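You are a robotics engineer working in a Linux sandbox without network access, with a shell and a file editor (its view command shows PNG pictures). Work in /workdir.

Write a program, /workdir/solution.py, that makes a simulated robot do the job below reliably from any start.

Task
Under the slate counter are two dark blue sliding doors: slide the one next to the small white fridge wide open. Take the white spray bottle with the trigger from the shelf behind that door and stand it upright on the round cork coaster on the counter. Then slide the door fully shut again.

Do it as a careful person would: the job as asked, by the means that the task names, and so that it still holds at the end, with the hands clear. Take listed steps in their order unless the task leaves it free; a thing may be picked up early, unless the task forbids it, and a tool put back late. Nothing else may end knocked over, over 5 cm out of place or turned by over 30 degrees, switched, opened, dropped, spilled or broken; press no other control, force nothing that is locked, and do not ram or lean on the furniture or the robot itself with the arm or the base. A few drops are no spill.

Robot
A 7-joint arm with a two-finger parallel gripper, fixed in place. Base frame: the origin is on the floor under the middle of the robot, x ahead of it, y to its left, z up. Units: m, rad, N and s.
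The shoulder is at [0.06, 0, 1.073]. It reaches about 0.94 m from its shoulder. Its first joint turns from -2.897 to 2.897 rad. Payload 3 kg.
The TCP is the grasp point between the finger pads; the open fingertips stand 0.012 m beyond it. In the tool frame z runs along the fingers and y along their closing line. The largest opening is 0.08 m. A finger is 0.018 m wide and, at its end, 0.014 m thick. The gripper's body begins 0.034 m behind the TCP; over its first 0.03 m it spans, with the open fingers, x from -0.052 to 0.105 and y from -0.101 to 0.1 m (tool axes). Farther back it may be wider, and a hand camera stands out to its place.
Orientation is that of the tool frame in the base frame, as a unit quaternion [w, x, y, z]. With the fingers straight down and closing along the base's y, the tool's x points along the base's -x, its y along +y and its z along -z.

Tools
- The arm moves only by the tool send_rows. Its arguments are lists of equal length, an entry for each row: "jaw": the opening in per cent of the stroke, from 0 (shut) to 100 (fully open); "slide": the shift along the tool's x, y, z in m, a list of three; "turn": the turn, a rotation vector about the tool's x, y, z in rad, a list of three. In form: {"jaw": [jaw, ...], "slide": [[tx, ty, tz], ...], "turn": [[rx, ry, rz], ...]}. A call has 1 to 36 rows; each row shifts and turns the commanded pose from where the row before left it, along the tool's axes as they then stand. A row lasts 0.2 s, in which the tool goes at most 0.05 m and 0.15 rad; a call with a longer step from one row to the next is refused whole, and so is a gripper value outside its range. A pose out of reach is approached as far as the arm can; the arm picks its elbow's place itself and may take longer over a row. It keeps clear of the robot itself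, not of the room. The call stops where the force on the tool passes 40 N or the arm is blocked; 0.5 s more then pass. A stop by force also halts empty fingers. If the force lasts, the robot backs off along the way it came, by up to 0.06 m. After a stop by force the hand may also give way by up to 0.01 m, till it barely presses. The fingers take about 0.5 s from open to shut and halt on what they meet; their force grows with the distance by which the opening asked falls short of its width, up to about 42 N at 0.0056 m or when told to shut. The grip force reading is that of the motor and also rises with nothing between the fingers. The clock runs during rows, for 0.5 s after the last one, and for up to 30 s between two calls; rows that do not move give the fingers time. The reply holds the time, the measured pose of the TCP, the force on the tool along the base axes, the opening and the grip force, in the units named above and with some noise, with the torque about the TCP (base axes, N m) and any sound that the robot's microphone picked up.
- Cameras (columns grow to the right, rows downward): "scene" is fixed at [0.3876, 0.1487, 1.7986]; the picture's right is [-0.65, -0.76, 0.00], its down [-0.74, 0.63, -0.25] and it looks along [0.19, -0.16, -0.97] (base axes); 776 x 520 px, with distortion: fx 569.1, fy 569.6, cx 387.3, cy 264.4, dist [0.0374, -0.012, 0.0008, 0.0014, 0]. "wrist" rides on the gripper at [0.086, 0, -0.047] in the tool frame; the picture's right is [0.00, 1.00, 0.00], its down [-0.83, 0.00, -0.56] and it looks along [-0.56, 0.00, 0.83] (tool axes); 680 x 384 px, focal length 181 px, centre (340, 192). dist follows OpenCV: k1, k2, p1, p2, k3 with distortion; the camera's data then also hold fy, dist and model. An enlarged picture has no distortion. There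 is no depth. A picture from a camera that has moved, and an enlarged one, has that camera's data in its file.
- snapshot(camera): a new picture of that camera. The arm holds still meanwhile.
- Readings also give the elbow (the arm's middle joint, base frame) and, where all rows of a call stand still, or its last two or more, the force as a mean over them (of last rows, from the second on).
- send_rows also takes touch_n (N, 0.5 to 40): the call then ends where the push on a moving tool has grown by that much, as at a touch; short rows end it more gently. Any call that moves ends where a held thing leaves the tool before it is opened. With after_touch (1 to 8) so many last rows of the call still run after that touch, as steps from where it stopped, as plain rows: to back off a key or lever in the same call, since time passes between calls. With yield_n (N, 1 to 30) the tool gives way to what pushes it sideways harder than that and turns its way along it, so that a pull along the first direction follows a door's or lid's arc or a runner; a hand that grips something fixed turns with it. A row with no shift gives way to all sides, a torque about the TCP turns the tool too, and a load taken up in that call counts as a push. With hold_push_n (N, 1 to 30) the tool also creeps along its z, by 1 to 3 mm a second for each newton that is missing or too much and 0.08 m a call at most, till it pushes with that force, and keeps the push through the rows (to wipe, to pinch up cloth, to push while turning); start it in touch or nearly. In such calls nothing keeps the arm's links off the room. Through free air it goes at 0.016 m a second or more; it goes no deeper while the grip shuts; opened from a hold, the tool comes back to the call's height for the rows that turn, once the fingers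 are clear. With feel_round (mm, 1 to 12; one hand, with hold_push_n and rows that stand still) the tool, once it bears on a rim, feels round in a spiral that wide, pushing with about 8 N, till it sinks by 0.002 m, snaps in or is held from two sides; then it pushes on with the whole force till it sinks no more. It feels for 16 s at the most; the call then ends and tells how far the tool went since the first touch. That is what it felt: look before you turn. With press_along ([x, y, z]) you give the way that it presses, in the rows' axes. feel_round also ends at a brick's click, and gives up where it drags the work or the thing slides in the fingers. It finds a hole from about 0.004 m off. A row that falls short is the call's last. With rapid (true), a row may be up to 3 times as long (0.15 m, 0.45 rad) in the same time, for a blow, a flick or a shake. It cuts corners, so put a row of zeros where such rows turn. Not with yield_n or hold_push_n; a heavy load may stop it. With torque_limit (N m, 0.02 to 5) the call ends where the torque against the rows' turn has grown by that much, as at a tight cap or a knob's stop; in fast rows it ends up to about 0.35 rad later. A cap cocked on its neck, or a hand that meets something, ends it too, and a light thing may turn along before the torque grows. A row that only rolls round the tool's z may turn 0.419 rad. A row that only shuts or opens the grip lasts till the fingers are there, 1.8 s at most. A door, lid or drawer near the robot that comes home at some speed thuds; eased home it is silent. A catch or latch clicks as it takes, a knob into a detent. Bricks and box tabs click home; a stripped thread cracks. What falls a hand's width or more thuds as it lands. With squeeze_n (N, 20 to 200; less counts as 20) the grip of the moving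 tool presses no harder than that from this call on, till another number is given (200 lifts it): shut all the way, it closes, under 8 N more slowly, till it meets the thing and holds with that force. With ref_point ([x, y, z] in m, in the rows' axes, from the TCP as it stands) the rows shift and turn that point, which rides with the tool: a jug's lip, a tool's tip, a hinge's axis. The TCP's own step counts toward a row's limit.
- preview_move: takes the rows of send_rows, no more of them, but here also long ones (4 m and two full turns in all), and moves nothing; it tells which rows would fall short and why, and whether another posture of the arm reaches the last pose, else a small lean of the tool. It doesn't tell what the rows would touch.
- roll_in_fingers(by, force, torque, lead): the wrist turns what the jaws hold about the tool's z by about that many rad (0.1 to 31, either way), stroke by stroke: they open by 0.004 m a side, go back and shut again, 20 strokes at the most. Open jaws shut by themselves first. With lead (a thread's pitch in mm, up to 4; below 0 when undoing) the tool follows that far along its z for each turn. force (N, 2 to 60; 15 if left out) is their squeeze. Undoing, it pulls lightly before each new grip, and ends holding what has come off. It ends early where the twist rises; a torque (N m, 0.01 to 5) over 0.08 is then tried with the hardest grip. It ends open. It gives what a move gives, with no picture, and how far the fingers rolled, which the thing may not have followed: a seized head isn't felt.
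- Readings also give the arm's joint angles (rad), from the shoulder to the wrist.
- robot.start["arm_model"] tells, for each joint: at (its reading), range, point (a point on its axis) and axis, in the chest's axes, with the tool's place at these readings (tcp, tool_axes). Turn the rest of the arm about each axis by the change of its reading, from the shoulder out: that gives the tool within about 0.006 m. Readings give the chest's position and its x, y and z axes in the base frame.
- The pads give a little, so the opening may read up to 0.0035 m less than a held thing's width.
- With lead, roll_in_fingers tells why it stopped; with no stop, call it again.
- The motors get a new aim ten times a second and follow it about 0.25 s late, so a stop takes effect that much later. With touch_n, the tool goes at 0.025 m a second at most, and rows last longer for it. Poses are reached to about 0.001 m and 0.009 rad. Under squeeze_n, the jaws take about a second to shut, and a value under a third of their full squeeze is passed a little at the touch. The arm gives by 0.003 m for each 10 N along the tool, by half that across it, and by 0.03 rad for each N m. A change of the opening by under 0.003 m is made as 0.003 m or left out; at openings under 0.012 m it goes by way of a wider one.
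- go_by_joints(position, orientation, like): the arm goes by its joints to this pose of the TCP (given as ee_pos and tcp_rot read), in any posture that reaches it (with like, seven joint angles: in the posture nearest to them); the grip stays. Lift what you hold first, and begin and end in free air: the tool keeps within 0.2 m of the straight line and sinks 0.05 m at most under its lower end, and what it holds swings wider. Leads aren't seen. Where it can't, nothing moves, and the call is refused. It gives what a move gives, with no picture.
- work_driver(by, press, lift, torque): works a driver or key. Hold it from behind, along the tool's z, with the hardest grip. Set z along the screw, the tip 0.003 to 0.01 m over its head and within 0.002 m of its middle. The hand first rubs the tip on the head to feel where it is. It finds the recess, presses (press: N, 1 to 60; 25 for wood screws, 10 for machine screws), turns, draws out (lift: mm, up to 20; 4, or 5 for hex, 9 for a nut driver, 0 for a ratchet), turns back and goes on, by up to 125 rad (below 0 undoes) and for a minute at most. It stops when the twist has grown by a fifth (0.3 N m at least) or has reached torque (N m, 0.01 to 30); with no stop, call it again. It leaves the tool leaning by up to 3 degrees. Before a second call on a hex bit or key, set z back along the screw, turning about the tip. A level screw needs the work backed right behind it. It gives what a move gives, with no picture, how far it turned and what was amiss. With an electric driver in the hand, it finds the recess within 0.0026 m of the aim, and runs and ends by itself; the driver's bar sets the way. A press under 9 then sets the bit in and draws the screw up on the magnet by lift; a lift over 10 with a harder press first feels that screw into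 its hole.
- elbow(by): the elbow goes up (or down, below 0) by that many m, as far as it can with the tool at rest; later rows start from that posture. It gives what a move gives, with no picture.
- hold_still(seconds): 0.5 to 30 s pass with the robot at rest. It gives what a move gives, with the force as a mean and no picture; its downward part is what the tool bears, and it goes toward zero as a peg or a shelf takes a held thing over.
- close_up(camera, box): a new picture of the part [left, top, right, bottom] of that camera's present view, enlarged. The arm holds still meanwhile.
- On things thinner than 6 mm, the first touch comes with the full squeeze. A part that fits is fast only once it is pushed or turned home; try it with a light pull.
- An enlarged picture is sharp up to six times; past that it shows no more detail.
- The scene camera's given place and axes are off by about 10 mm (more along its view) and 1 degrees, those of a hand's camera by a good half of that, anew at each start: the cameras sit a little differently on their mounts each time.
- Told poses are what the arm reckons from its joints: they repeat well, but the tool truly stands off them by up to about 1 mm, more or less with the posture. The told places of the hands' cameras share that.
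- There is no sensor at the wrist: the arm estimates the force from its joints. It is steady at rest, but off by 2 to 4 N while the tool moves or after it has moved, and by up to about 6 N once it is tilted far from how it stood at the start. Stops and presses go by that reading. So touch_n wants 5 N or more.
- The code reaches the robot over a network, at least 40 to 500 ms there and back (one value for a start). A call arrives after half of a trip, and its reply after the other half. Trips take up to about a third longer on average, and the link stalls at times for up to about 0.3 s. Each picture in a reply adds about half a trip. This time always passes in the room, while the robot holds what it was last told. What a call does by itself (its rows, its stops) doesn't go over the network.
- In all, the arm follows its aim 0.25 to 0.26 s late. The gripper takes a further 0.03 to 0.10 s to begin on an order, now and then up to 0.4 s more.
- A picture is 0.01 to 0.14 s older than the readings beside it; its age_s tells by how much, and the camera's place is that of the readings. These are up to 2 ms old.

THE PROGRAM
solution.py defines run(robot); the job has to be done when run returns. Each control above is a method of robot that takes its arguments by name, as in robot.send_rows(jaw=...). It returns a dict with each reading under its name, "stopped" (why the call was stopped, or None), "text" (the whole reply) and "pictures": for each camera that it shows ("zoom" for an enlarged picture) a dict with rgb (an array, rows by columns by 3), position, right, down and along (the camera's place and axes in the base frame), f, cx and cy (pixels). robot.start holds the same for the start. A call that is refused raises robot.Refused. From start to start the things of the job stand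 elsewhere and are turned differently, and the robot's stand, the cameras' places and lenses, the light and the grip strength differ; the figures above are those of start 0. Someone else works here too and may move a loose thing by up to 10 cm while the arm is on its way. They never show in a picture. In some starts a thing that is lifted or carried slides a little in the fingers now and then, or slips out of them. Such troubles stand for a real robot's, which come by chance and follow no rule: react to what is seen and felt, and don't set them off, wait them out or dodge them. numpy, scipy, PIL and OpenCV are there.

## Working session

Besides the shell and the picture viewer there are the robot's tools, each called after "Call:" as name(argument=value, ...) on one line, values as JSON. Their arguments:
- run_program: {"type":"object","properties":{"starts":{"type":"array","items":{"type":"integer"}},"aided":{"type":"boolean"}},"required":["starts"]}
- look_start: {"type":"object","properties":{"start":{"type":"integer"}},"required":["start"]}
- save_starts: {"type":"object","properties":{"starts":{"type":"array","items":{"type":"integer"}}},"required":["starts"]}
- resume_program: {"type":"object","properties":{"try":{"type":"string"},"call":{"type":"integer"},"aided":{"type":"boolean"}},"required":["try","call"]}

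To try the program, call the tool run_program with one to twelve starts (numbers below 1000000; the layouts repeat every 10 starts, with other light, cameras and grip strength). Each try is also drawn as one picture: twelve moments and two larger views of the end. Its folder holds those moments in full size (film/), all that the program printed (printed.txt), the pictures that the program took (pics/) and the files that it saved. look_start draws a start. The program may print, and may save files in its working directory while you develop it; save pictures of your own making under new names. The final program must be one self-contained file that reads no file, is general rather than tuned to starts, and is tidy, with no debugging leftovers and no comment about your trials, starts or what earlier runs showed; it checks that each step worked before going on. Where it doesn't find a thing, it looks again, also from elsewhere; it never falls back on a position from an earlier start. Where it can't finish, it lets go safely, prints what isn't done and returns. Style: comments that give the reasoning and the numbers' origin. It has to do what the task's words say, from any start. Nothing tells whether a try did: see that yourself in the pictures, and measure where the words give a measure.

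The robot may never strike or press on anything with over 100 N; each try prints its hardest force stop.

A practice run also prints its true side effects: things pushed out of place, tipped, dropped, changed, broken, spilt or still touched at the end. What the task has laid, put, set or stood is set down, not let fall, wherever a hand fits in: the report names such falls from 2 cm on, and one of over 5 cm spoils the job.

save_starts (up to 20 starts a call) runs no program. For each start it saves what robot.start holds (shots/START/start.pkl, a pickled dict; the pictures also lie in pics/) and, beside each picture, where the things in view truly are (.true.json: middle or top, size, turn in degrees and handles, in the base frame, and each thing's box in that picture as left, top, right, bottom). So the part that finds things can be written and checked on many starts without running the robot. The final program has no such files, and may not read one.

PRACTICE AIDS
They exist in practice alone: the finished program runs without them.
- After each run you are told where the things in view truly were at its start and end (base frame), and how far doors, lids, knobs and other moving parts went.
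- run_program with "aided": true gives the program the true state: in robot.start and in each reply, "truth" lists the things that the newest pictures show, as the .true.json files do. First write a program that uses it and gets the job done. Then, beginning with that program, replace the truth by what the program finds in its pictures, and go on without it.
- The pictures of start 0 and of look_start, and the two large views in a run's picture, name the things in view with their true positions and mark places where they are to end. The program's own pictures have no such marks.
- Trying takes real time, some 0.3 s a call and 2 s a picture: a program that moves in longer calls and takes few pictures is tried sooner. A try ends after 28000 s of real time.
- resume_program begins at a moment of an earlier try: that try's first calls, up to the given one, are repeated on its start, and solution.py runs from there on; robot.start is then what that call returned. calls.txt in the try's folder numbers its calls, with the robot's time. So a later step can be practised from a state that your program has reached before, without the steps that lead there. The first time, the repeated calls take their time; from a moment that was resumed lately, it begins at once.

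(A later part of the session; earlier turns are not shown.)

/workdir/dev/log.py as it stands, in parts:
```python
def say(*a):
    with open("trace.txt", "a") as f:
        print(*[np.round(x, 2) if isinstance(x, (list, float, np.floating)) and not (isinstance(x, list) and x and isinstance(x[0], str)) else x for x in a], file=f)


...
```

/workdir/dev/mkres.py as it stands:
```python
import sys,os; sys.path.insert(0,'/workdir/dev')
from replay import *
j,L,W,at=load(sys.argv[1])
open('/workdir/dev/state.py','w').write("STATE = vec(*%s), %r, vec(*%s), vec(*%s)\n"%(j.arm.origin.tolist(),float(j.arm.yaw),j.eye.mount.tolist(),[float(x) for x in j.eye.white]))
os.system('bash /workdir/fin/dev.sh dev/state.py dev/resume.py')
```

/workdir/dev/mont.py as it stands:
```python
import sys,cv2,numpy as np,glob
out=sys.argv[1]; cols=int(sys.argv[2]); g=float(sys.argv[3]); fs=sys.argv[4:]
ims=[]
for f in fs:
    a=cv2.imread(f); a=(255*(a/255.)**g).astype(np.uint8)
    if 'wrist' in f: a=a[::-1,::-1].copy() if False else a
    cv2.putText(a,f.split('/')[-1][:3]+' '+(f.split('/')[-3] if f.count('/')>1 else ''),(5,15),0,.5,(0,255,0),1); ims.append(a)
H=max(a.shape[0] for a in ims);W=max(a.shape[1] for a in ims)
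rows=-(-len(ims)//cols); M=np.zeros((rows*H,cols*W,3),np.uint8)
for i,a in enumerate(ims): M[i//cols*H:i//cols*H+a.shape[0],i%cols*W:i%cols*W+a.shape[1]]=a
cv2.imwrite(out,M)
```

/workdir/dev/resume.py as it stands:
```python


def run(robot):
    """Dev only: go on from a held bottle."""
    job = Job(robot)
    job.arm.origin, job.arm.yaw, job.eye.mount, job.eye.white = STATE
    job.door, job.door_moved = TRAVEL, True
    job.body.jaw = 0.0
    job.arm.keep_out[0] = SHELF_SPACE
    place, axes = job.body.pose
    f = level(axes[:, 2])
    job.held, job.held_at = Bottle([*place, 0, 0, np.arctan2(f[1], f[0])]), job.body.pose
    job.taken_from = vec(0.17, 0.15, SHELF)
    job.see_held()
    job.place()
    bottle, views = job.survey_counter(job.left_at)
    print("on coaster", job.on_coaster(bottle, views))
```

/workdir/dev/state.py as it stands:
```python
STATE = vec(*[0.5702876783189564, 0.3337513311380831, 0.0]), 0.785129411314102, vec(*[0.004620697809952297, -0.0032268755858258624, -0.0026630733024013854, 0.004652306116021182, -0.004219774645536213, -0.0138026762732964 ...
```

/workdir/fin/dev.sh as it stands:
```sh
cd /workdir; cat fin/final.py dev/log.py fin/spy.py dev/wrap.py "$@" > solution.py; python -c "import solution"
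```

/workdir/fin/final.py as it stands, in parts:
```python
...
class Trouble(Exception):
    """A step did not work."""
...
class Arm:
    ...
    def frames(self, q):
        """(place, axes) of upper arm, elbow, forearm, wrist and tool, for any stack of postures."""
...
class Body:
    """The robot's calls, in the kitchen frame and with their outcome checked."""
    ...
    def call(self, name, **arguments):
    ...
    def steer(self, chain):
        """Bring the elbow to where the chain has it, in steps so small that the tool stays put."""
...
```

```bash
cd /workdir; sed 's/q \[[^]]*\]//' runs/033_start3375/trace.txt | cut -c1-210 | tail -125
```

```text
43 go_by_j 69.7 [-0.0296  0.3009  0.63  ] F [ 1.8 -0.1  1.9] gap 0.0218 ff 0.0  cl 0.130 sl 0.28 off 0.01  
44 snapshot
45 go_by_j 71.4 [-0.0306  0.1408  0.6297] F [ 2.9 -2.2  2.8] gap 0.0218 ff 0.1  cl 0.138 sl 0.18 off 0.00  
46 snapshot
   survey [0.99 0.99] [0.1938 0.1139 0.6302 0.     0.     0.0403]
47 send_ro 75.8 [-0.0298  0.1401  0.6299] F [ 2.2 -2.5  2.8] gap 0.0320 ff 0.2  cl 0.138 sl 0.18 {}  
48 go_by_j 82.5 [-0.158   0.0173  0.6034] F [3.6 0.6 2.9] gap 0.0320 ff 0.0  cl 0.137 sl 0.17 off 0.01  
49 go_by_j 84.2 [-0.3392 -0.0112  0.5622] F [ 1.5  1.2 -0.9] gap 0.0320 ff 0.0  cl 0.093 sl 0.16 off 0.01  
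50 go_by_j 86.0 [-0.4922  0.0819  0.5229] F [ 1.5 -0.2  0.1] gap 0.0320 ff 0.0  cl 0.096 sl 0.15 off 0.01  
51 go_by_j 87.7 [-0.5391  0.2548  0.5066] F [1.9 0.2 1.9] gap 0.0320 ff 0.0  cl 0.053 sl 0.14 off 0.01  
52 go_by_j 89.4 [-0.4502  0.4157  0.5257] F [ 1.  -3.6  1.3] gap 0.0320 ff 0.0  cl 0.115 sl 0.13 off 0.01  
53 go_by_j 91.0 [-0.2668  0.4703  0.5743] F [ 1.6 -3.4  2.7] gap 0.0320 ff 0.1  cl 0.133 sl 0.12 off 0.00  
54 go_by_j 92.9 [-0.0831  0.3879  0.6275] F [ 3.1 -2.1  3.3] gap 0.0320 ff 0.1  cl 0.129 sl 0.10 off 0.01  
55 go_by_j 94.6 [0.0301 0.1988 0.6718] F [ 2.3 -2.   2.3] gap 0.0320 ff 0.1  cl 0.131 sl 0.09 off 0.02  
56 snapshot
   approach [0.95 0.99 0.97] [ 0.1971  0.114   0.6294  0.      0.     -0.019 ]
57 go_by_j 96.7 [0.0806 0.1905 0.6812] F [ 3.4 -1.8  2. ] gap 0.0320 ff 0.1  cl 0.103 sl 0.17 off 0.02  
58 snapshot
   approach [0.94 0.99 0.95] [0.1984 0.1141 0.6293 0.     0.     0.0071]
59 go_by_j 98.6 [0.1305 0.1824 0.6899] F [ 1.5 -0.2  2.5] gap 0.0320 ff 0.0  cl 0.060 sl 0.16 off 0.01  
60 snapshot
   approach [0.92 0.99 0.94] [ 0.1981  0.1141  0.6286  0.      0.     -0.0097]
61 go_by_j 100.4 [0.159  0.1767 0.6947] F [ 3.1 -2.4  1.9] gap 0.0320 ff 0.2  cl 0.039 sl 0.13 off 0.00  
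62 send_ro 101.7 [0.1719 0.1754 0.6952] F [ 1.2 -1.3  3.8] gap 0.0320 ff 0.1  cl 0.033 sl 0.11 {'touch_n': 8}  
63 send_ro 103.3 [0.1958 0.1722 0.6982] F [ 3.3 -1.3  2.2] gap 0.0320 ff 0.1  cl 0.025 sl 0.07 {'touch_n': 8}  
64 send_ro 105.0 [0.1956 0.1721 0.6988] F [ 0.9 -1.6  1.5] gap 0.0179 ff 20.8  cl 0.023 sl 0.07 {}  
65 go_by_j 106.1 [0.1879 0.1719 0.7033] F [ 3.2 -1.  -4.1] gap 0.0172 ff 21.6  cl 0.018 sl 0.13 off 0.01  
66 go_by_j 107.3 [0.1551 0.2014 0.7045] F [ 3.9 -2.9 -5.1] gap 0.0168 ff 21.1  cl 0.034 sl 0.16 off 0.02  
67 go_by_j 108.6 [0.1546 0.2015 0.7046] F [ 2.2 -0.4 -6.3] gap 0.0168 ff 20.9  cl 0.013 sl 0.16 off 0.03  
68 send_ro 110.0 [0.1545 0.2019 0.7032] F [ 2.6  0.6 -2. ] gap 0.0168 ff 21.1  cl 0.013 sl 0.16 {'touch_n': 5} stopped in row 4: the force on the tool changed by as much as was asked; the commanded pose now lie
69 send_ro 111.7 [0.155  0.2021 0.7041] F [2.8 0.4 5.3] gap 0.0308 ff 0.0  cl 0.013 sl 0.16 {}  
70 send_ro 112.8 [0.1545 0.2026 0.7005] F [ 1.9 -1.4  5.6] gap 0.0308 ff 0.0  cl 0.016 sl 0.15 {}  
71 send_ro 116.4 [0.1533 0.2463 0.6991] F [ 2.1 -1.3  2.4] gap 0.0316 ff 0.0  cl 0.020 sl 0.14 {}  
72 go_by_j 117.9 [0.0788 0.2594 0.6965] F [ 2.8 -2.   1.5] gap 0.0316 ff 0.0  cl 0.080 sl 0.19 off 0.02  
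73 go_by_j 118.9 [0.0541 0.2642 0.6945] F [ 3.3 -1.8  3. ] gap 0.0316 ff 0.0  cl 0.104 sl 0.20 off 0.02  
74 go_by_j 120.7 [0.0197 0.28   0.6647] F [ 1.9 -0.3  1.9] gap 0.0316 ff 0.1  cl 0.131 sl 0.19 off 0.01  
75 go_by_j 122.4 [-0.0134  0.2939  0.6411] F [ 2.  -1.4  2.3] gap 0.0316 ff 0.1  cl 0.130 sl 0.17 off 0.00  
76 go_by_j 123.6 [-0.0302  0.2994  0.6297] F [ 4.2 -2.7  2.4] gap 0.0316 ff 0.1  cl 0.134 sl 0.15 off 0.00  
77 snapshot
78 go_by_j 125.4 [-0.0296  0.1399  0.6304] F [ 3.5 -1.2  2.4] gap 0.0316 ff 0.0  cl 0.145 sl 0.35 off 0.00  
79 snapshot
   survey [0.99 0.99] [ 0.1618  0.1579  0.6308  0.      0.     -0.1661]
80 send_ro 130.3 [-0.0296  0.14    0.6304] F [ 3.4 -1.2  2.3] gap 0.0456 ff 0.0  cl 0.145 sl 0.35 {}  
81 go_by_j 131.5 [0.02   0.1582 0.6303] F [ 1.5 -1.7  3. ] gap 0.0456 ff 0.1  cl 0.129 sl 0.27 off 0.00  
82 snapshot
   approach [0.99 0.99 0.99] [ 0.1636  0.158   0.6303  0.      0.     -0.1239]
83 go_by_j 133.4 [0.0664 0.1586 0.6309] F [ 1.6 -3.   1.4] gap 0.0456 ff 0.2  cl 0.093 sl 0.25 off 0.01  
84 snapshot
   approach [0.99 0.99 0.97] [ 0.163   0.1583  0.6303  0.      0.     -0.1282]
85 go_by_j 135.3 [0.1137 0.1586 0.6305] F [ 1.4 -1.2  2.3] gap 0.0456 ff 0.1  cl 0.064 sl 0.20 off 0.02  
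86 snapshot
   approach [0.95 0.98 0.96] [ 0.1634  0.1594  0.6302  0.      0.     -0.1565]
87 send_ro 137.4 [0.1251 0.1586 0.6304] F [ 1.4 -3.   2. ] gap 0.0456 ff 0.0  cl 0.059 sl 0.18 {'touch_n': 8}  
88 send_ro 139.7 [0.1609 0.1597 0.6307] F [ 2.8 -3.6  1.6] gap 0.0456 ff 0.1  cl 0.051 sl 0.09 {'touch_n': 8}  
89 send_ro 141.5 [0.1606 0.1602 0.6304] F [ 2.6 -2.2  1.1] gap 0.0300 ff 21.4  cl 0.051 sl 0.09 {}  
90 send_ro 142.8 [0.1601 0.1595 0.6413] F [ 2.9 -0.9 -5.9] gap 0.0300 ff 21.2  cl 0.049 sl 0.13 {}  
91 snapshot
   held 0.86 [ 0.1628  0.1603  0.6401  0.0183  0.0125 -0.1392] [ 0.0027  0.0007 -0.0012]
92 go_by_j 144.8 [0.1394 0.1581 0.6519] F [ 2.2 -2.9 -6. ] gap 0.0300 ff 21.3  cl 0.049 sl 0.21 off 0.03  
93 go_by_j 145.9 [0.1187 0.1581 0.66  ] F [ 1.2 -1.7 -6. ] gap 0.0300 ff 20.4  cl 0.055 sl 0.27 off 0.02  
94 go_by_j 147.0 [0.0942 0.1586 0.6609] F [ 3.2 -0.6 -5.5] gap 0.0300 ff 20.8  cl 0.072 sl 0.31 off 0.00  
95 go_by_j 148.4 [0.0198 0.1573 0.6606] F [ 1.  -0.5 -4.4] gap 0.0296 ff 21.0  cl 0.119 sl 0.36 off 0.01  
96 snapshot
   held 0.95 [ 0.0222  0.1579  0.6549  0.0152  0.0211 -0.1561] [ 0.0024  0.0006 -0.0057]
97 snapshot
   coaster scene 0.94 [0.074 0.282 0.916] 
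98 go_by_j 152.0 [-0.0917  0.1933  0.7209] F [ 2.8 -2.7 -6.2] gap 0.0296 ff 20.9  cl 0.136 sl 0.65 off 0.01  
99 go_by_j 153.7 [-0.195   0.221   0.8336] F [ 1.7 -3.4 -6.9] gap 0.0296 ff 20.7  cl 0.131 sl 0.68 off 0.02  
100 go_by_j 155.3 [-0.3098  0.2893  0.9339] F [ 2.  -3.7 -5.7] gap 0.0296 ff 21.0  cl 0.119 sl 0.54 off 0.04  
101 go_by_j 156.8 [-0.4174  0.3002  1.0076] F [ 2.2 -1.2 -5.1] gap 0.0293 ff 20.8  cl 0.076 sl 0.52 off 0.01  
102 go_by_j 157.9 [-0.4365  0.2867  1.039 ] F [ 1.6 -1.7 -6.5] gap 0.0293 ff 21.5  cl 0.063 sl 0.57 off 0.06  
103 go_by_j 159.4 [-0.4392  0.2058  1.0711] F [ 2.3 -0.2 -8.3] gap 0.0293 ff 20.9  cl 0.069 sl 0.60 off 0.04  
104 go_by_j 160.8 [-0.3857  0.1806  1.1048] F [-0.   0.2 -7.7] gap 0.0289 ff 21.4  cl 0.078 sl 0.67 off 0.04  
105 go_by_j 162.3 [-0.2467  0.1824  1.1198] F [ 1.2  1.1 -6.7] gap 0.0289 ff 21.1  cl 0.096 sl 0.72 off 0.03  
106 go_by_j 163.8 [-0.0592  0.331   1.1912] F [ 1.5  1.1 -6.6] gap 0.0269 ff 21.2  cl 0.131 sl 0.93 off 0.11  
107 go_by_j 165.5 [-0.0079  0.6036  1.1806] F [ 2.1 -1.1 -5.6] gap 0.0269 ff 20.8  cl 0.157 sl 0.68 off 0.13  
108 hold_st 168.2 [-0.0077  0.6036  1.1806] F [ 2.2 -0.5 -5.6] gap 0.0269 ff 20.7  cl 0.157 sl 0.68   
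109 snapshot
   held 0.96 [-0.0214  0.6069  1.1744 -0.1139  0.0344 -0.4816] [-0.0137  0.0033 -0.0062]
   coaster wrist 0.0 [0.182 0.226 0.916] 
110 go_by_j 170.6 [0.0116 0.5592 1.2864] F [ 1.4 -1.3 -5.7] gap 0.0269 ff 21.5  cl 0.170 sl 0.81 off 0.08  
111 go_by_j 172.5 [0.0273 0.2793 1.4271] F [ 2.8 -2.3 -5.9] gap 0.0269 ff 20.8  cl 0.158 sl 0.64 off 0.02  
112 go_by_j 174.6 [-0.018  -0.0174  1.3146] F [ 3.2 -2.6 -5.5] gap 0.0269 ff 21.6  cl 0.157 sl 0.36 off 0.01  
113 go_by_j 176.0 [-0.0514 -0.0985  1.1804] F [ 2.9 -2.1 -6.6] gap 0.0269 ff 21.2  cl 0.170 sl 0.25 off 0.04  
114 hold_st 178.7 [-0.0516 -0.0985  1.1813] F [ 3.1 -2.6 -5.4] gap 0.0269 ff 21.0  cl 0.170 sl 0.25   
115 snapshot
   held 0.96 [-0.0668 -0.0989  1.174  -0.0241  0.0357 -0.2325] [-0.0152 -0.0004 -0.0073]
   coaster wrist 0.67 [0.092 0.284 0.916] 
116 go_by_j 180.9 [ 0.0104 -0.0211  1.2662] F [ 2.9 -0.4 -6.2] gap 0.0125 ff 21.0  cl 0.161 sl 0.19 off 0.03  
117 go_by_j 182.8 [0.0997 0.2156 1.3128] F [ 4.2 -3.2 -5.6] gap 0.0117 ff 21.2  cl 0.138 sl 0.10 off 0.41  
118 go_by_j 184.2 [0.0896 0.4013 1.2553] F [ 1.4 -0.4 -4.7] gap 0.0117 ff 21.1  cl 0.137 sl 0.18 off 0.05  
119 go_by_j 185.6 [0.027  0.5449 1.2004] F [ 4.  -0.7 -5.8] gap 0.0117 ff 21.4  cl 0.147 sl 0.28 off 0.08  
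120 go_by_j 186.6 [-0.0029  0.5842  1.1808] F [ 3.7 -1.4 -5.7] gap 0.0117 ff 20.6  cl 0.152 sl 0.32 off 0.09  
121 hold_st 189.2 [-0.0029  0.5843  1.1813] F [ 2.9 -1.6 -6. ] gap 0.0117 ff 21.3  cl 0.152 sl 0.32   
122 snapshot
   held 0.96 [-0.0158  0.578   1.1743 -0.1757 -0.0795 -0.4194] [-0.0129 -0.0063 -0.007 ]
   coaster wrist 0.18 [0.088 0.284 0.916] 
123 go_by_j 191.3 [-0.0174  0.6017  1.1753] F [ 2.6 -2.4 -6.3] gap 0.0117 ff 21.0  cl 0.154 sl 0.44 off 0.07  
124 go_by_j 192.5 [-0.0947  0.6485  1.1808] F [ 4.4 -1.7 -5.1] gap 0.0117 ff 20.6  cl 0.154 sl 0.57 off 0.07  
125 hold_st 195.2 [-0.0942  0.649   1.1806] F [ 3.5 -3.  -4.5] gap 0.0117 ff 20.8  cl 0.154 sl 0.57   
126 snapshot
   held 0.97 [-0.1069  0.6428  1.1757 -0.0194 -0.0375 -0.3645] [-0.0127 -0.0062 -0.0049]
   coaster wrist 0.98 [0.086 0.284 0.916] 
127 go_by_j 198.3 [0.1007 0.2834 1.1677] F [ 2.5 -0.6 -6.6] gap 0.0117 ff 20.9  cl 0.138 sl 0.47 off 0.04  
128 hold_st 201.0 [0.1005 0.283  1.1681] F [ 2.7 -1.6 -7.1] gap 0.0117 ff 20.8  cl 0.139 sl 0.47   
129 snapshot
   held 0.97 [ 0.0864  0.2848  1.1625  0.0007  0.0051 -0.8983] [-0.0141  0.0018 -0.0056]
   coaster hover 0.0 [0.268 0.436 0.916] 
130 send_ro 204.2 [0.0998 0.283  1.1313] F [ 2.3 -1.2 -5.4] gap 0.0117 ff 21.1  cl 0.136 sl 0.42 {'touch_n': 8}  
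131 snapshot
   held 0.97 [ 0.0853  0.2845  1.1259 -0.0096  0.0042 -0.8823] [-0.0145  0.0015 -0.0054]
132 send_ro 206.3 [0.1004 0.283  1.1216] F [ 3.1 -1.9 -7.4] gap 0.0117 ff 21.3  cl 0.136 sl 0.40 {'touch_n': 8}  
133 send_ro 208.2 [0.1007 0.2825 1.117 ] F [ 0.9 -0.2  1.8] gap 0.0117 ff 21.1  cl 0.136 sl 0.40 {'touch_n': 6} stopped in row 6: the force on the tool changed by as much as was asked; the commanded pose now li
134 snapshot
   held 0.97 [ 0.0874  0.2851  1.1116  0.0274 -0.0016 -0.9229] [-0.0133  0.0026 -0.0054]
135 send_ro 210.9 [0.1005 0.2815 1.1157] F [ 1.6  0.2 -6.5] gap 0.0378 ff 0.1  cl 0.136 sl 0.40 {}  
136 send_ro 211.8 [0.1005 0.2815 1.1157] F [ 1.6 -0.5 -6.8] gap 0.0378 ff 0.1  cl 0.136 sl 0.40 {}  
137 send_ro 214.5 [0.0855 0.2881 1.1095] F [2.8 1.1 8.5] gap 0.0398 ff 2.5  cl 0.137 sl 0.41 {}  
138 send_ro 216.0 [0.0855 0.288  1.1094] F [2.7 1.1 8.3] gap 0.0398 ff 2.6  cl 0.137 sl 0.41 {}  
139 send_ro 217.4 [0.0862 0.2874 1.1054] F [ 3.   0.3 -0.8] gap 0.0386 ff 0.4  cl 0.137 sl 0.41 {'touch_n': 8} stopped in row 3: the force on the tool changed by as much as was asked; the commanded pose now lie
140 send_ro 219.1 [0.0852 0.2866 1.1053] F [ 3.1  1.3 -1.8] gap 0.0644 ff 0.0  cl 0.137 sl 0.41 {}  
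141 send_ro 221.2 [0.0336 0.3161 1.0921] F [ 3.8 -1.7  4.1] gap 0.0647 ff 0.6  cl 0.143 sl 0.47 {}  
142 go_by_j 222.3 [0.0276 0.3249 1.1077] F [ 3.   0.2 -6.6] gap 0.0644 ff 0.0  cl 0.140 sl 0.48 off 0.04  
143 go_by_j 223.5 [-0.0198  0.3521  1.1077] F [ 1.8  0.8 -7. ] gap 0.0640 ff 0.2  cl 0.140 sl 0.52 off 0.04  
144 go_by_j 224.9 [-0.0178  0.3697  1.0794] F [ 3.5 -0.8  3.1] gap 0.0651 ff 1.4  cl 0.146 sl 0.50 off 0.53 the force on the tool passed its limit at 46 N (the readings are from after the stop); the commanded p
```

View /workdir/runs/033_start3375/film.png

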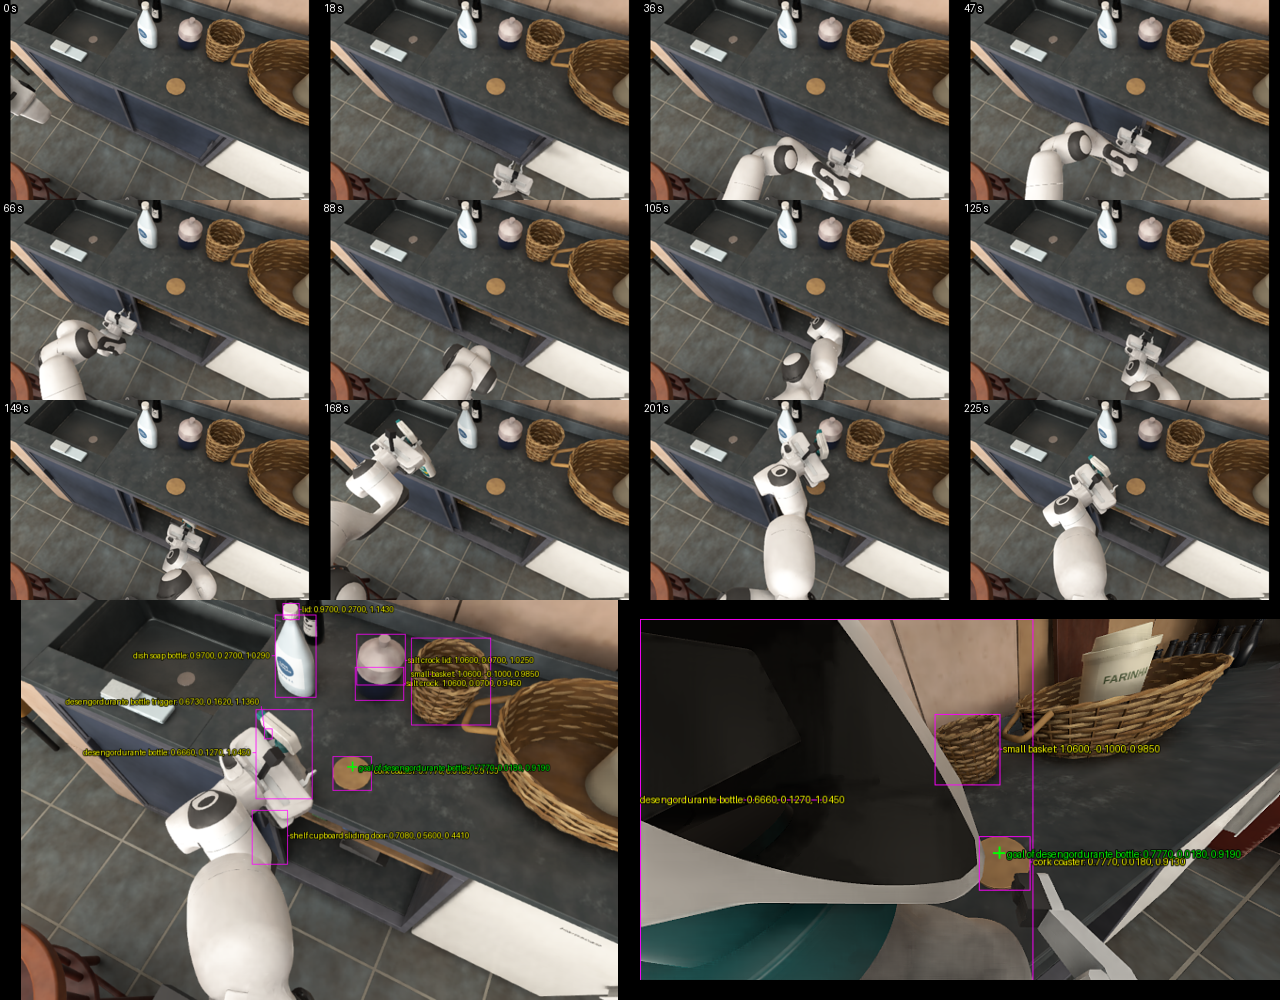

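```bash
cd /workdir; sed 's/q \[[^]]*\]//' runs/033_start39769/trace.txt | cut -c1-230 | tail -62
```

```text
40 go_by_j 58.7 [0.0493 0.1309 0.6303] F [ 3.  -2.4 -2. ] gap 0.0459 ff 0.0  cl 0.121 sl 0.26 off 0.00  
41 go_by_j 59.7 [0.0781 0.1256 0.6302] F [ 2.2 -0.9 -2.7] gap 0.0459 ff 0.1  cl 0.096 sl 0.24 off 0.00  
42 snapshot
   approach [0.99 0.99 0.99] [0.213  0.1017 0.6294 0.     0.     6.3453]
43 go_by_j 61.5 [0.1074 0.1205 0.6305] F [ 2.6 -1.  -2.8] gap 0.0459 ff 0.0  cl 0.071 sl 0.23 off 0.00  
44 go_by_j 62.5 [0.1362 0.1159 0.6302] F [ 3.3 -1.1 -3.2] gap 0.0459 ff 0.0  cl 0.049 sl 0.21 off 0.02  
45 snapshot
   approach [0.99 0.99 0.99] [0.2127 0.1016 0.6291 0.     0.     6.2995]
46 go_by_j 64.2 [0.1658 0.1104 0.63  ] F [ 2.1 -1.8 -3.8] gap 0.0459 ff 0.0  cl 0.032 sl 0.17 off 0.02  
47 snapshot
   approach [0.98 0.99 0.98] [0.2133 0.1017 0.6285 0.     0.     6.3154]
48 send_ro 66.2 [0.1753 0.1087 0.629 ] F [ 3.1 -0.6 -3.2] gap 0.0459 ff 0.1  cl 0.028 sl 0.15 {'touch_n': 8}  
49 send_ro 68.4 [0.2098 0.1026 0.6277] F [ 2.6 -2.9 -3.3] gap 0.0459 ff 0.1  cl 0.023 sl 0.05 {'touch_n': 8}  
50 send_ro 70.0 [0.21   0.1029 0.6285] F [ 3.2 -1.1 -1.8] gap 0.0304 ff 32.1  cl 0.024 sl 0.05 {}  
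51 send_ro 71.2 [0.2094 0.102  0.6397] F [  1.9  -1.2 -10.3] gap 0.0304 ff 32.2  cl 0.021 sl 0.09 {}  
52 snapshot
   held 0.89 [0.2116 0.1012 0.6391 0.0125 0.006  0.0051] [ 0.0022 -0.0007 -0.0006]
53 go_by_j 73.2 [0.1903 0.106  0.6502] F [  3.3  -1.9 -10.5] gap 0.0304 ff 32.3  cl 0.024 sl 0.16 off 0.02  
54 go_by_j 74.2 [0.1709 0.1101 0.6598] F [  3.5  -1.1 -10.9] gap 0.0304 ff 32.0  cl 0.027 sl 0.19 off 0.01  
55 go_by_j 75.6 [0.0952 0.1221 0.6607] F [  2.2  -1.8 -11.1] gap 0.0304 ff 31.9  cl 0.077 sl 0.27 off 0.00  
56 go_by_j 76.8 [0.0204 0.1355 0.6604] F [  2.3  -1.8 -11.4] gap 0.0304 ff 32.1  cl 0.114 sl 0.32 off 0.01  
57 snapshot
   held 0.95 [0.0219 0.135  0.6597 0.0139 0.0113 0.0158] [ 0.0016 -0.0005 -0.0007]
58 snapshot
   coaster scene 1.0 [0.192 0.242 0.916] 
59 go_by_j 81.5 [-0.0907  0.3012  0.6228] F [  4.5  -1.3 -10.9] gap 0.0295 ff 32.4  cl 0.145 sl 0.39 off 0.01  
60 go_by_j 83.2 [-0.2357  0.3644  0.624 ] F [ 5.6 -1.7 -9. ] gap 0.0295 ff 31.9  cl 0.119 sl 0.46 off 0.01  
61 go_by_j 84.9 [-0.348   0.33    0.6579] F [ 5.  -0.2 -6.1] gap 0.0295 ff 32.3  cl 0.069 sl 0.57 off 0.01  
62 go_by_j 86.7 [-0.3639  0.2235  0.7222] F [ 2.9  1.6 -5.6] gap 0.0295 ff 31.9  cl 0.069 sl 0.73 off 0.01  
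63 go_by_j 87.6 [-0.3555  0.2113  0.7317] F [ 2.4  0.9 -7.5] gap 0.0295 ff 32.4  cl 0.073 sl 0.75 off 0.00  
64 go_by_j 89.2 [-0.3485 -0.0046  0.808 ] F [ 2.   2.8 -6.9] gap 0.0291 ff 31.8  cl 0.062 sl 0.89 off 0.02  
65 go_by_j 90.9 [-0.3364 -0.2005  0.927 ] F [ 0.6  1.6 -7.4] gap 0.0291 ff 31.6  cl 0.090 sl 0.85 off 0.04  
66 go_by_j 92.2 [-0.2785 -0.2634  1.0351] F [ 0.6  1.3 -7.6] gap 0.0291 ff 31.4  cl 0.133 sl 0.85 off 0.01  
67 go_by_j 93.5 [-0.1843 -0.2517  1.1455] F [ 0.6  0.6 -9.2] gap 0.0291 ff 31.8  cl 0.156 sl 0.79 off 0.02  
68 go_by_j 95.5 [-0.0162 -0.0659  1.1621] F [ 1.7  0.2 -8.7] gap 0.0288 ff 32.3  cl 0.139 sl 0.70 off 0.11  
69 go_by_j 97.6 [0.0402 0.4881 1.1733] F [  2.5  -1.1 -10.1] gap 0.0276 ff 0.0  cl 0.175 sl 0.51 off 0.32 the force on the tool passed its limit at 40 N (the readings are from after the stop); the commanded pose is now the measure
70 snapshot
   coaster scene 0.99 [0.192 0.244 0.916] 
71 go_by_j 99.1 [0.0294 0.5328 1.1741] F [  3.1  -2.  -10.1] gap 0.0295 ff 0.1  cl 0.177 sl 0.43 off 0.22  
72 hold_st 101.7 [0.0295 0.5326 1.1744] F [  3.1  -2.  -10.1] gap 0.0295 ff 0.1  cl 0.177 sl 0.43   
73 snapshot
   held 0.95 [ 0.0192  0.5241  1.1671 -0.3181 -0.2654 -0.2253] [-0.0103 -0.0085 -0.0073]
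   coaster wrist 0.98 [0.192 0.256 0.916] 
74 snapshot
   coaster scene 1.0 [0.192 0.242 0.916] 
75 go_by_j 158.1 [0.0308 0.5396 1.1264] F [ 3.3 -3.1  8.2] gap 0.0304 ff 1.0  cl 0.173 sl 0.67 off 0.04  
76 go_by_j 159.0 [0.038  0.5386 1.1495] F [ 2.1 -1.6 -9.9] gap 0.0307 ff 1.1  cl 0.175 sl 0.68 off 0.10  
77 go_by_j 159.9 [0.0446 0.5365 1.1804] F [  1.9  -1.1 -10.2] gap 0.0307 ff 1.3  cl 0.177 sl 0.71 off 0.17  
78 hold_st 162.5 [0.0443 0.5369 1.1801] F [  1.6  -0.6 -10.5] gap 0.0307 ff 1.4  cl 0.177 sl 0.71   
79 snapshot
   held 0.94 [ 0.0335  0.5308  1.175   0.0136 -0.0601 -0.2211] [-0.0109 -0.0061 -0.0051]
   coaster wrist 0.99 [0.192 0.256 0.916] 
80 go_by_j 166.1 [0.1476 0.3859 1.1689] F [  2.3  -0.9 -10. ] gap 0.0307 ff 1.5  cl 0.158 sl 0.67 off 0.04  
81 go_by_j 167.2 [0.2042 0.2584 1.1683] F [ 2.  -0.2 -9.3] gap 0.0307 ff 1.3  cl 0.145 sl 0.68 off 0.05  
82 hold_st 169.8 [0.204  0.258  1.1678] F [ 1.1 -1.6 -9.6] gap 0.0307 ff 0.6  cl 0.145 sl 0.68   
83 snapshot
   held 0.89 [ 0.1918  0.255   1.1637  0.0176 -0.0178 -0.4979] [-0.0122 -0.003  -0.0041]
   coaster hover 0.0 [0.128 0.392 0.916] 
84 send_ro 174.1 [0.2046 0.2606 1.1293] F [ 2.  -1.6 -3.6] gap 0.0279 ff 32.3  cl 0.144 sl 0.61 {'touch_n': 8}  
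85 snapshot
   held 0.87 [ 0.1912  0.2553  1.1252 -0.0293  0.0082 -0.498 ] [-0.0134 -0.0053 -0.0041]
86 send_ro 177.3 [0.2044 0.2603 1.1244] F [ 2.8 -2.1 -0.3] gap 0.0279 ff 32.7  cl 0.143 sl 0.58 {'touch_n': 8}  
```

View /workdir/runs/033_start39769/film.png

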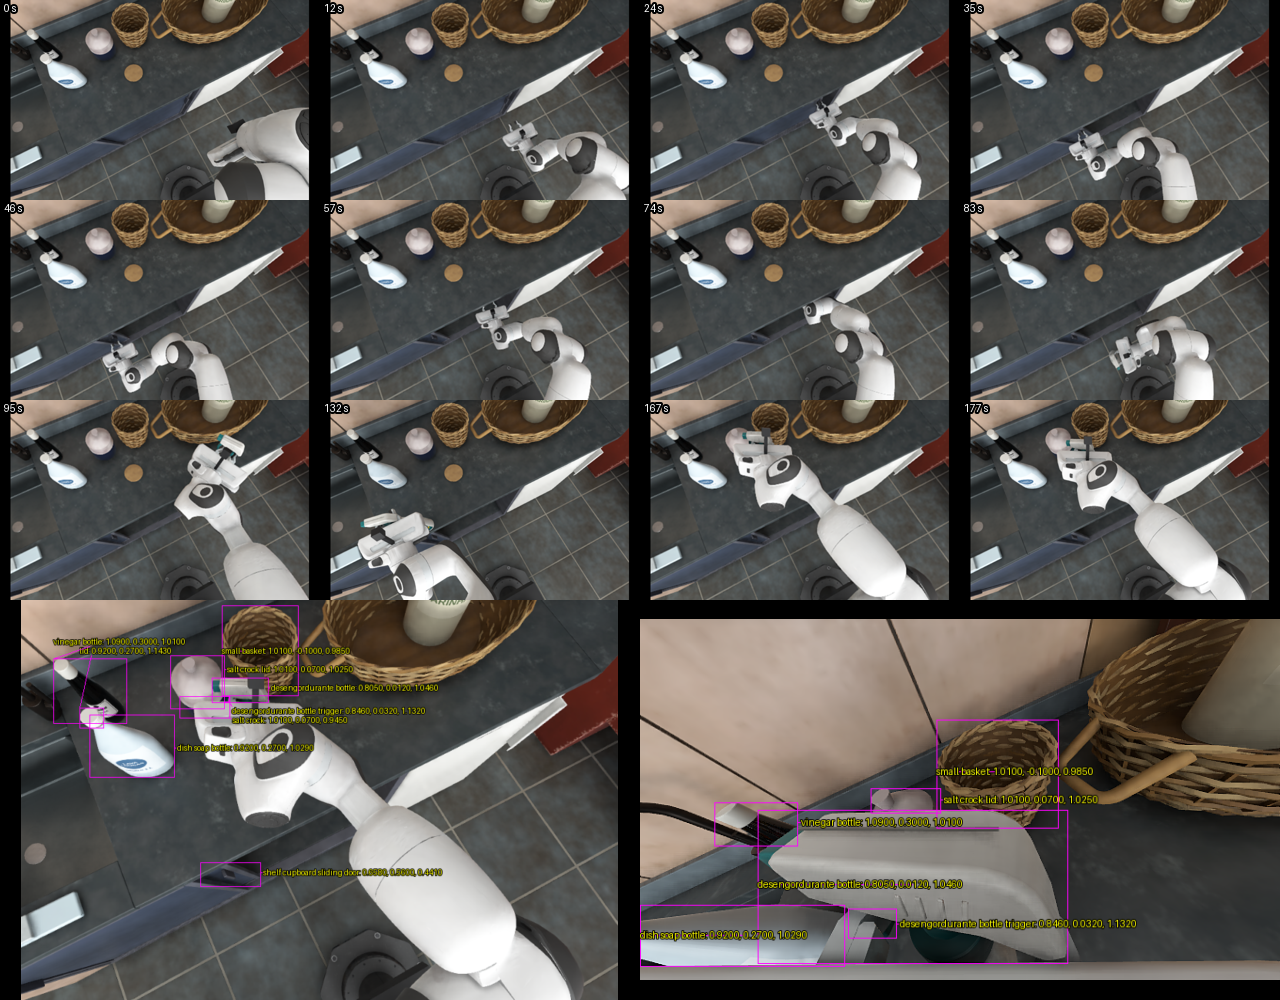

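```bash
cd /workdir; R=runs/033_start39769; ls $R/pics | grep png | tail -9 | tr '\n' ' '; ls $R/film; grep -E "^(66|67|68|69|71|75) " $R/trace.txt | cut -c1-520; python dev/mont.py dev/m.png 2 0.8 $(ls $R/pics/*png | tail -8 | head -6)
```

```text
064_wrist.png 070_wrist.png 071_scene.png 086_scene.png 089_wrist.png 090_scene.png 096_wrist.png 101_wrist.png 103_wrist.png 00_0s.png
01_12s.png
02_24s.png
03_35s.png
04_46s.png
05_57s.png
06_74s.png
07_83s.png
08_95s.png
09_132s.png
10_167s.png
11_177s.png
66 go_by_j 92.2 [-0.2785 -0.2634  1.0351] F [ 0.6  1.3 -7.6] gap 0.0291 ff 31.4 q [-0.92  0.31  0.19  2.18 -1.85  1.49 -0.65] cl 0.133 sl 0.85 off 0.01  
67 go_by_j 93.5 [-0.1843 -0.2517  1.1455] F [ 0.6  0.6 -9.2] gap 0.0291 ff 31.8 q [-1.17  0.12  0.47  2.16 -2.08  1.17 -0.79] cl 0.156 sl 0.79 off 0.02  
68 go_by_j 95.5 [-0.0162 -0.0659  1.1621] F [ 1.7  0.2 -8.7] gap 0.0288 ff 32.3 q [-0.95  0.06  0.59  2.17 -2.16  1.04 -0.76] cl 0.139 sl 0.70 off 0.11  
69 go_by_j 97.6 [0.0402 0.4881 1.1733] F [  2.5  -1.1 -10.1] gap 0.0276 ff 0.0 q [-0.42  0.02  0.87  2.18 -2.35  0.86 -0.64] cl 0.175 sl 0.51 off 0.32 the force on the tool passed its limit at 40 N (the readings are from after the stop); the commanded pose is now the measured one 
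71 go_by_j 99.1 [0.0294 0.5328 1.1741] F [  3.1  -2.  -10.1] gap 0.0295 ff 0.1 q [-0.38  0.03  0.89  2.16 -2.43  0.83 -0.59] cl 0.177 sl 0.43 off 0.22  
75 go_by_j 158.1 [0.0308 0.5396 1.1264] F [ 3.3 -3.1  8.2] gap 0.0304 ff 1.0 q [-0.37  0.12  0.89  2.12 -2.19  0.7  -0.5 ] cl 0.173 sl 0.67 off 0.04  
```

View /workdir/dev/m.png

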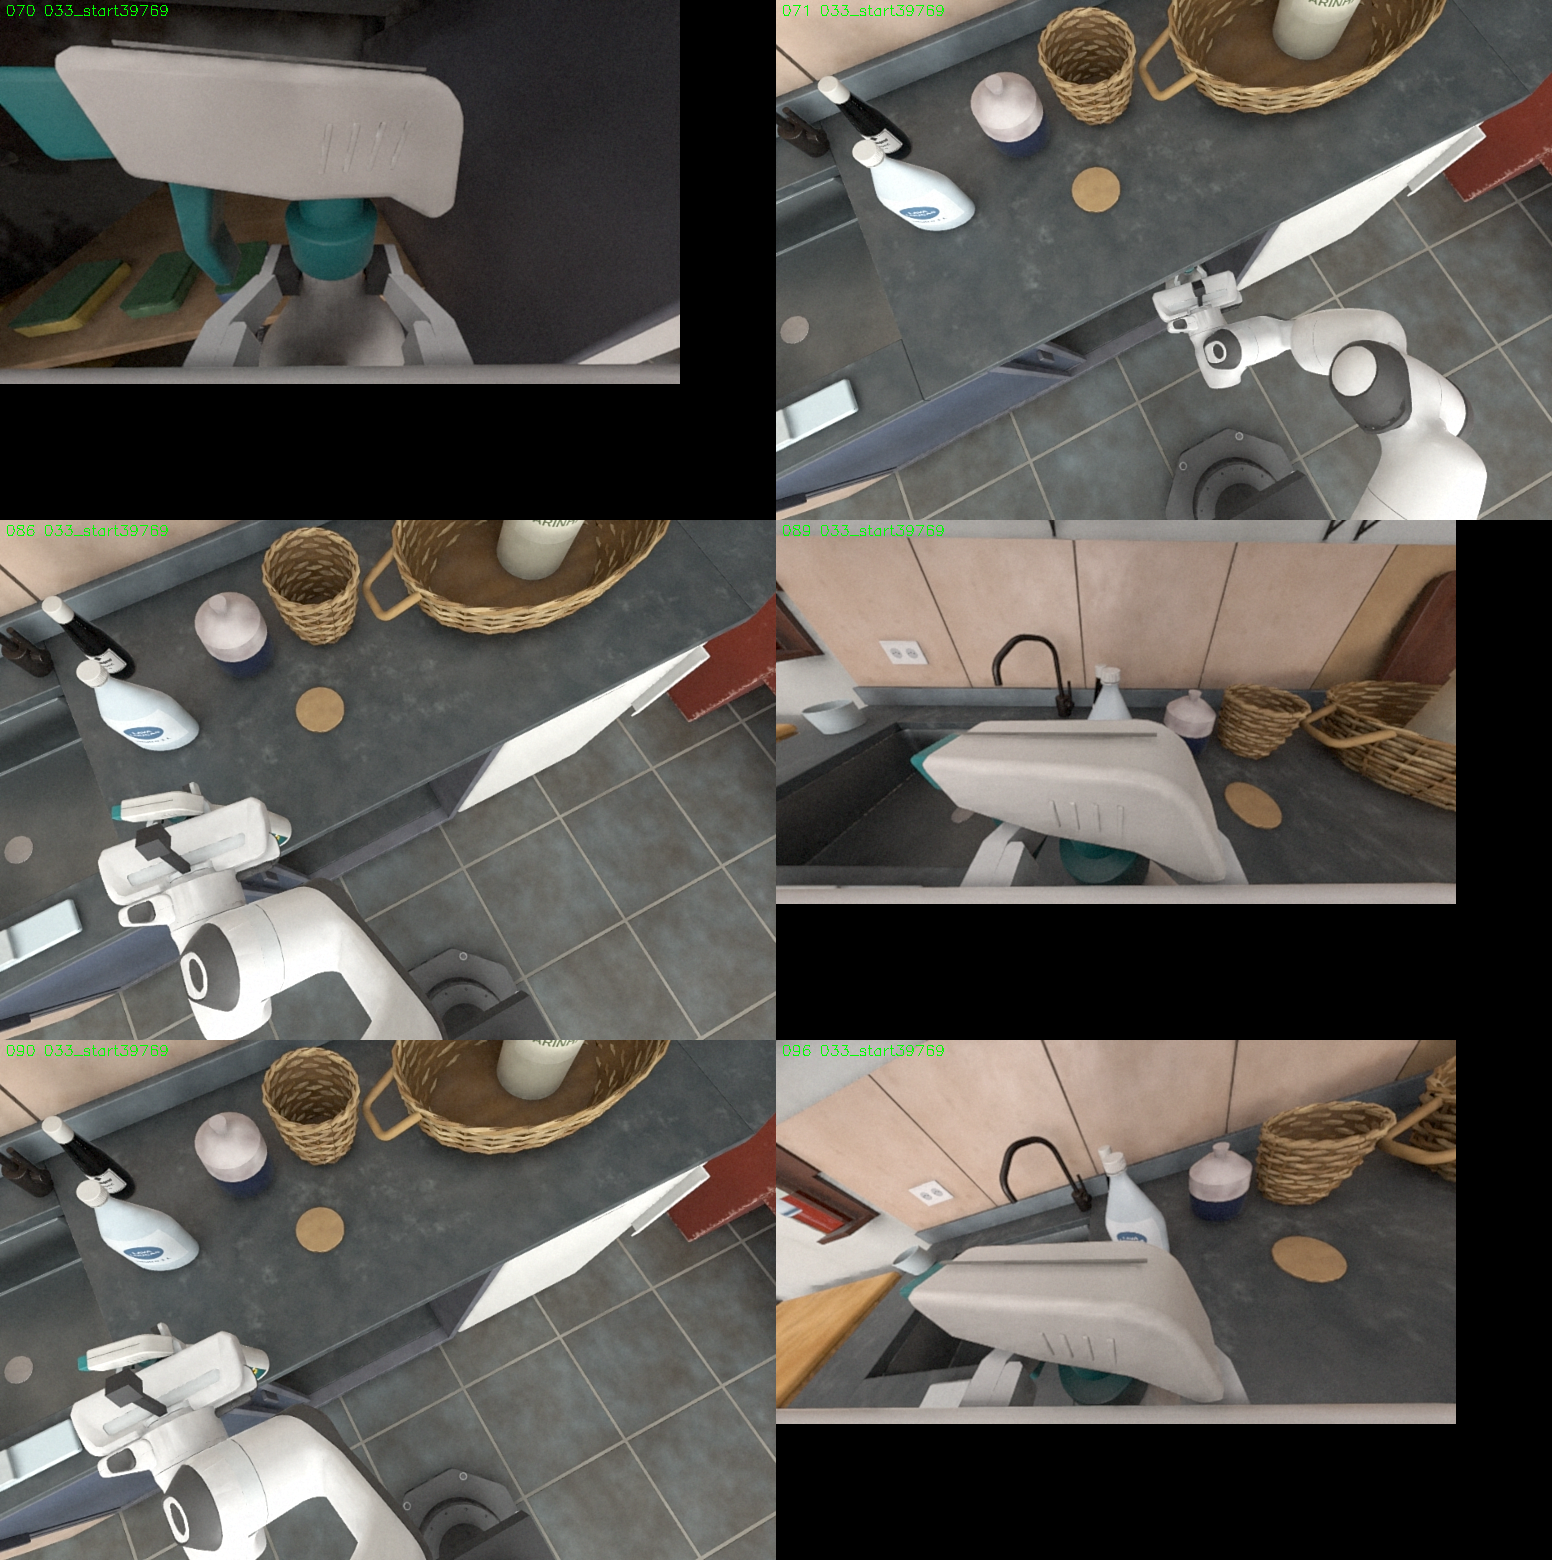

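```bash
cd /workdir; cp fin/final.py fin/final_v2.py; cat > dev/glide.py <<'E'


def glide(self, path, piece=0.6):
    path = np.array([self.posture, *path])
    marks = np.r_[0, np.cumsum(np.linalg.norm(np.diff(path, axis=0), axis=1) + 1e-9)]
    cuts = np.linspace(0, marks[-1], 1 + int(np.ceil(marks[-1] / piece)))

    def at(s):
        return np.stack([np.interp(s, marks, joint) for joint in path.T], -1)

    for a, b in zip(cuts, cuts[1:]):
        places, axes = self.arm.frames(at(np.linspace(a, b, 9)))[-1]
        far = np.linalg.norm(np.diff(places, axis=0), axis=1).sum()
        ang = Rotation.from_matrix(axes[0].T @ axes[-1]).magnitude()
        n = int(np.clip(max(far / 0.015, ang / 0.04), 6, 36))
        chain = at(a + (b - a) * (1 - np.cos(np.linspace(0, np.pi, n + 1)[1:])) / 2)
        places, axes = self.arm.frames(chain)[-1]
        places, axes = np.vstack([self.place, places]), np.concatenate([self.axes[None], axes])
        slides = np.einsum("ni,nij->nj", np.diff(places, axis=0), axes[:-1])
        turns = Rotation.from_matrix(axes[:-1].transpose(0, 2, 1) @ axes[1:]).as_rotvec()
        reply = self.call("send_rows", jaw=[self.jaw] * n, slide=slides.tolist(), turn=turns.tolist())
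        say("   dev", np.round(self.posture - chain[-1], 2), "miss", np.round(np.linalg.norm(self.place - places[-1]), 4), "n", n)
        if reply["stopped"]:
            raise Trouble(reply["stopped"])
        self.steer(chain[-1:])
        if np.abs(self.posture - chain[-1]).max() > 0.35:
            raise Trouble("off plan")


_follow = Body.follow
Body.follow = lambda self, path, *a: glide(self, path) if self.arm.load and len(path) else _follow(self, path, *a)
E
python dev/mkres.py 033_start3375 >/dev/null; bash fin/dev.sh dev/state.py dev/resume.py dev/glide.py; sed -n 94,99p runs/033_start3375/calls.txt
```

```text
94 147.0 s go_by_joints
95 148.4 s go_by_joints
96 148.6 s snapshot
97 149.5 s snapshot
98 152.0 s go_by_joints
99 153.7 s go_by_joints
```

Call:
resume_program(try="033_start3375", call=95, aided=true)

```text
start 3375: the program ran to its end; ended at 296 s after 76 calls; force stops 0; side effects: none; picture: runs/034_start3375/film.png
truly, at the start (base frame, m): shelf cupboard sliding door middle [0.708, 0.02, 0.441], slid to 0.0 (shut 0.0, open 0.54); cork coaster middle [0.777, 0.018, 0.913], turned 123.0 degrees
truly, at the end (base frame, m): shelf cupboard sliding door middle [0.708, 0.56, 0.441], slid to 0.54 (shut 0.0, open 0.54); desengordurante bottle middle [0.778, 0.02, 1.051], turned -132.0 degrees; cork coaster middle [0.777, 0.018, 0.913], turned 123.0 degrees; desengordurante bottle trigger middle [0.802, 0.048, 1.141], turned to -0.0 degrees (shut 0.0, open 20.0); lid middle [0.97, 0.27, 1.143], turned -110.0 degrees; dish soap bottle middle [0.97, 0.27, 1.029], turned -110.0 degrees; salt crock lid middle [1.06, 0.07, 1.025], turned 180.0 degrees
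truly, parts that move: shelf cupboard sliding door slides from 0 (shut) to 540 (open) mm: 0 at the start, 0 to 540 on the way, 540 at the end; small fridge door turns from 0 (shut) to 112 (open) degrees: 0 at the start, 0 to 0 on the way, 0 at the end; sink cupboard sliding door slides from 0 (shut) to 540 (open) mm: 0 at the start, 0 to 0 on the way, 0 at the end; desengordurante bottle trigger turns from 0 (shut) to 20 (open) degrees: -0 at the start, -0 to -0 on the way, -0 at the end
on coaster True
```

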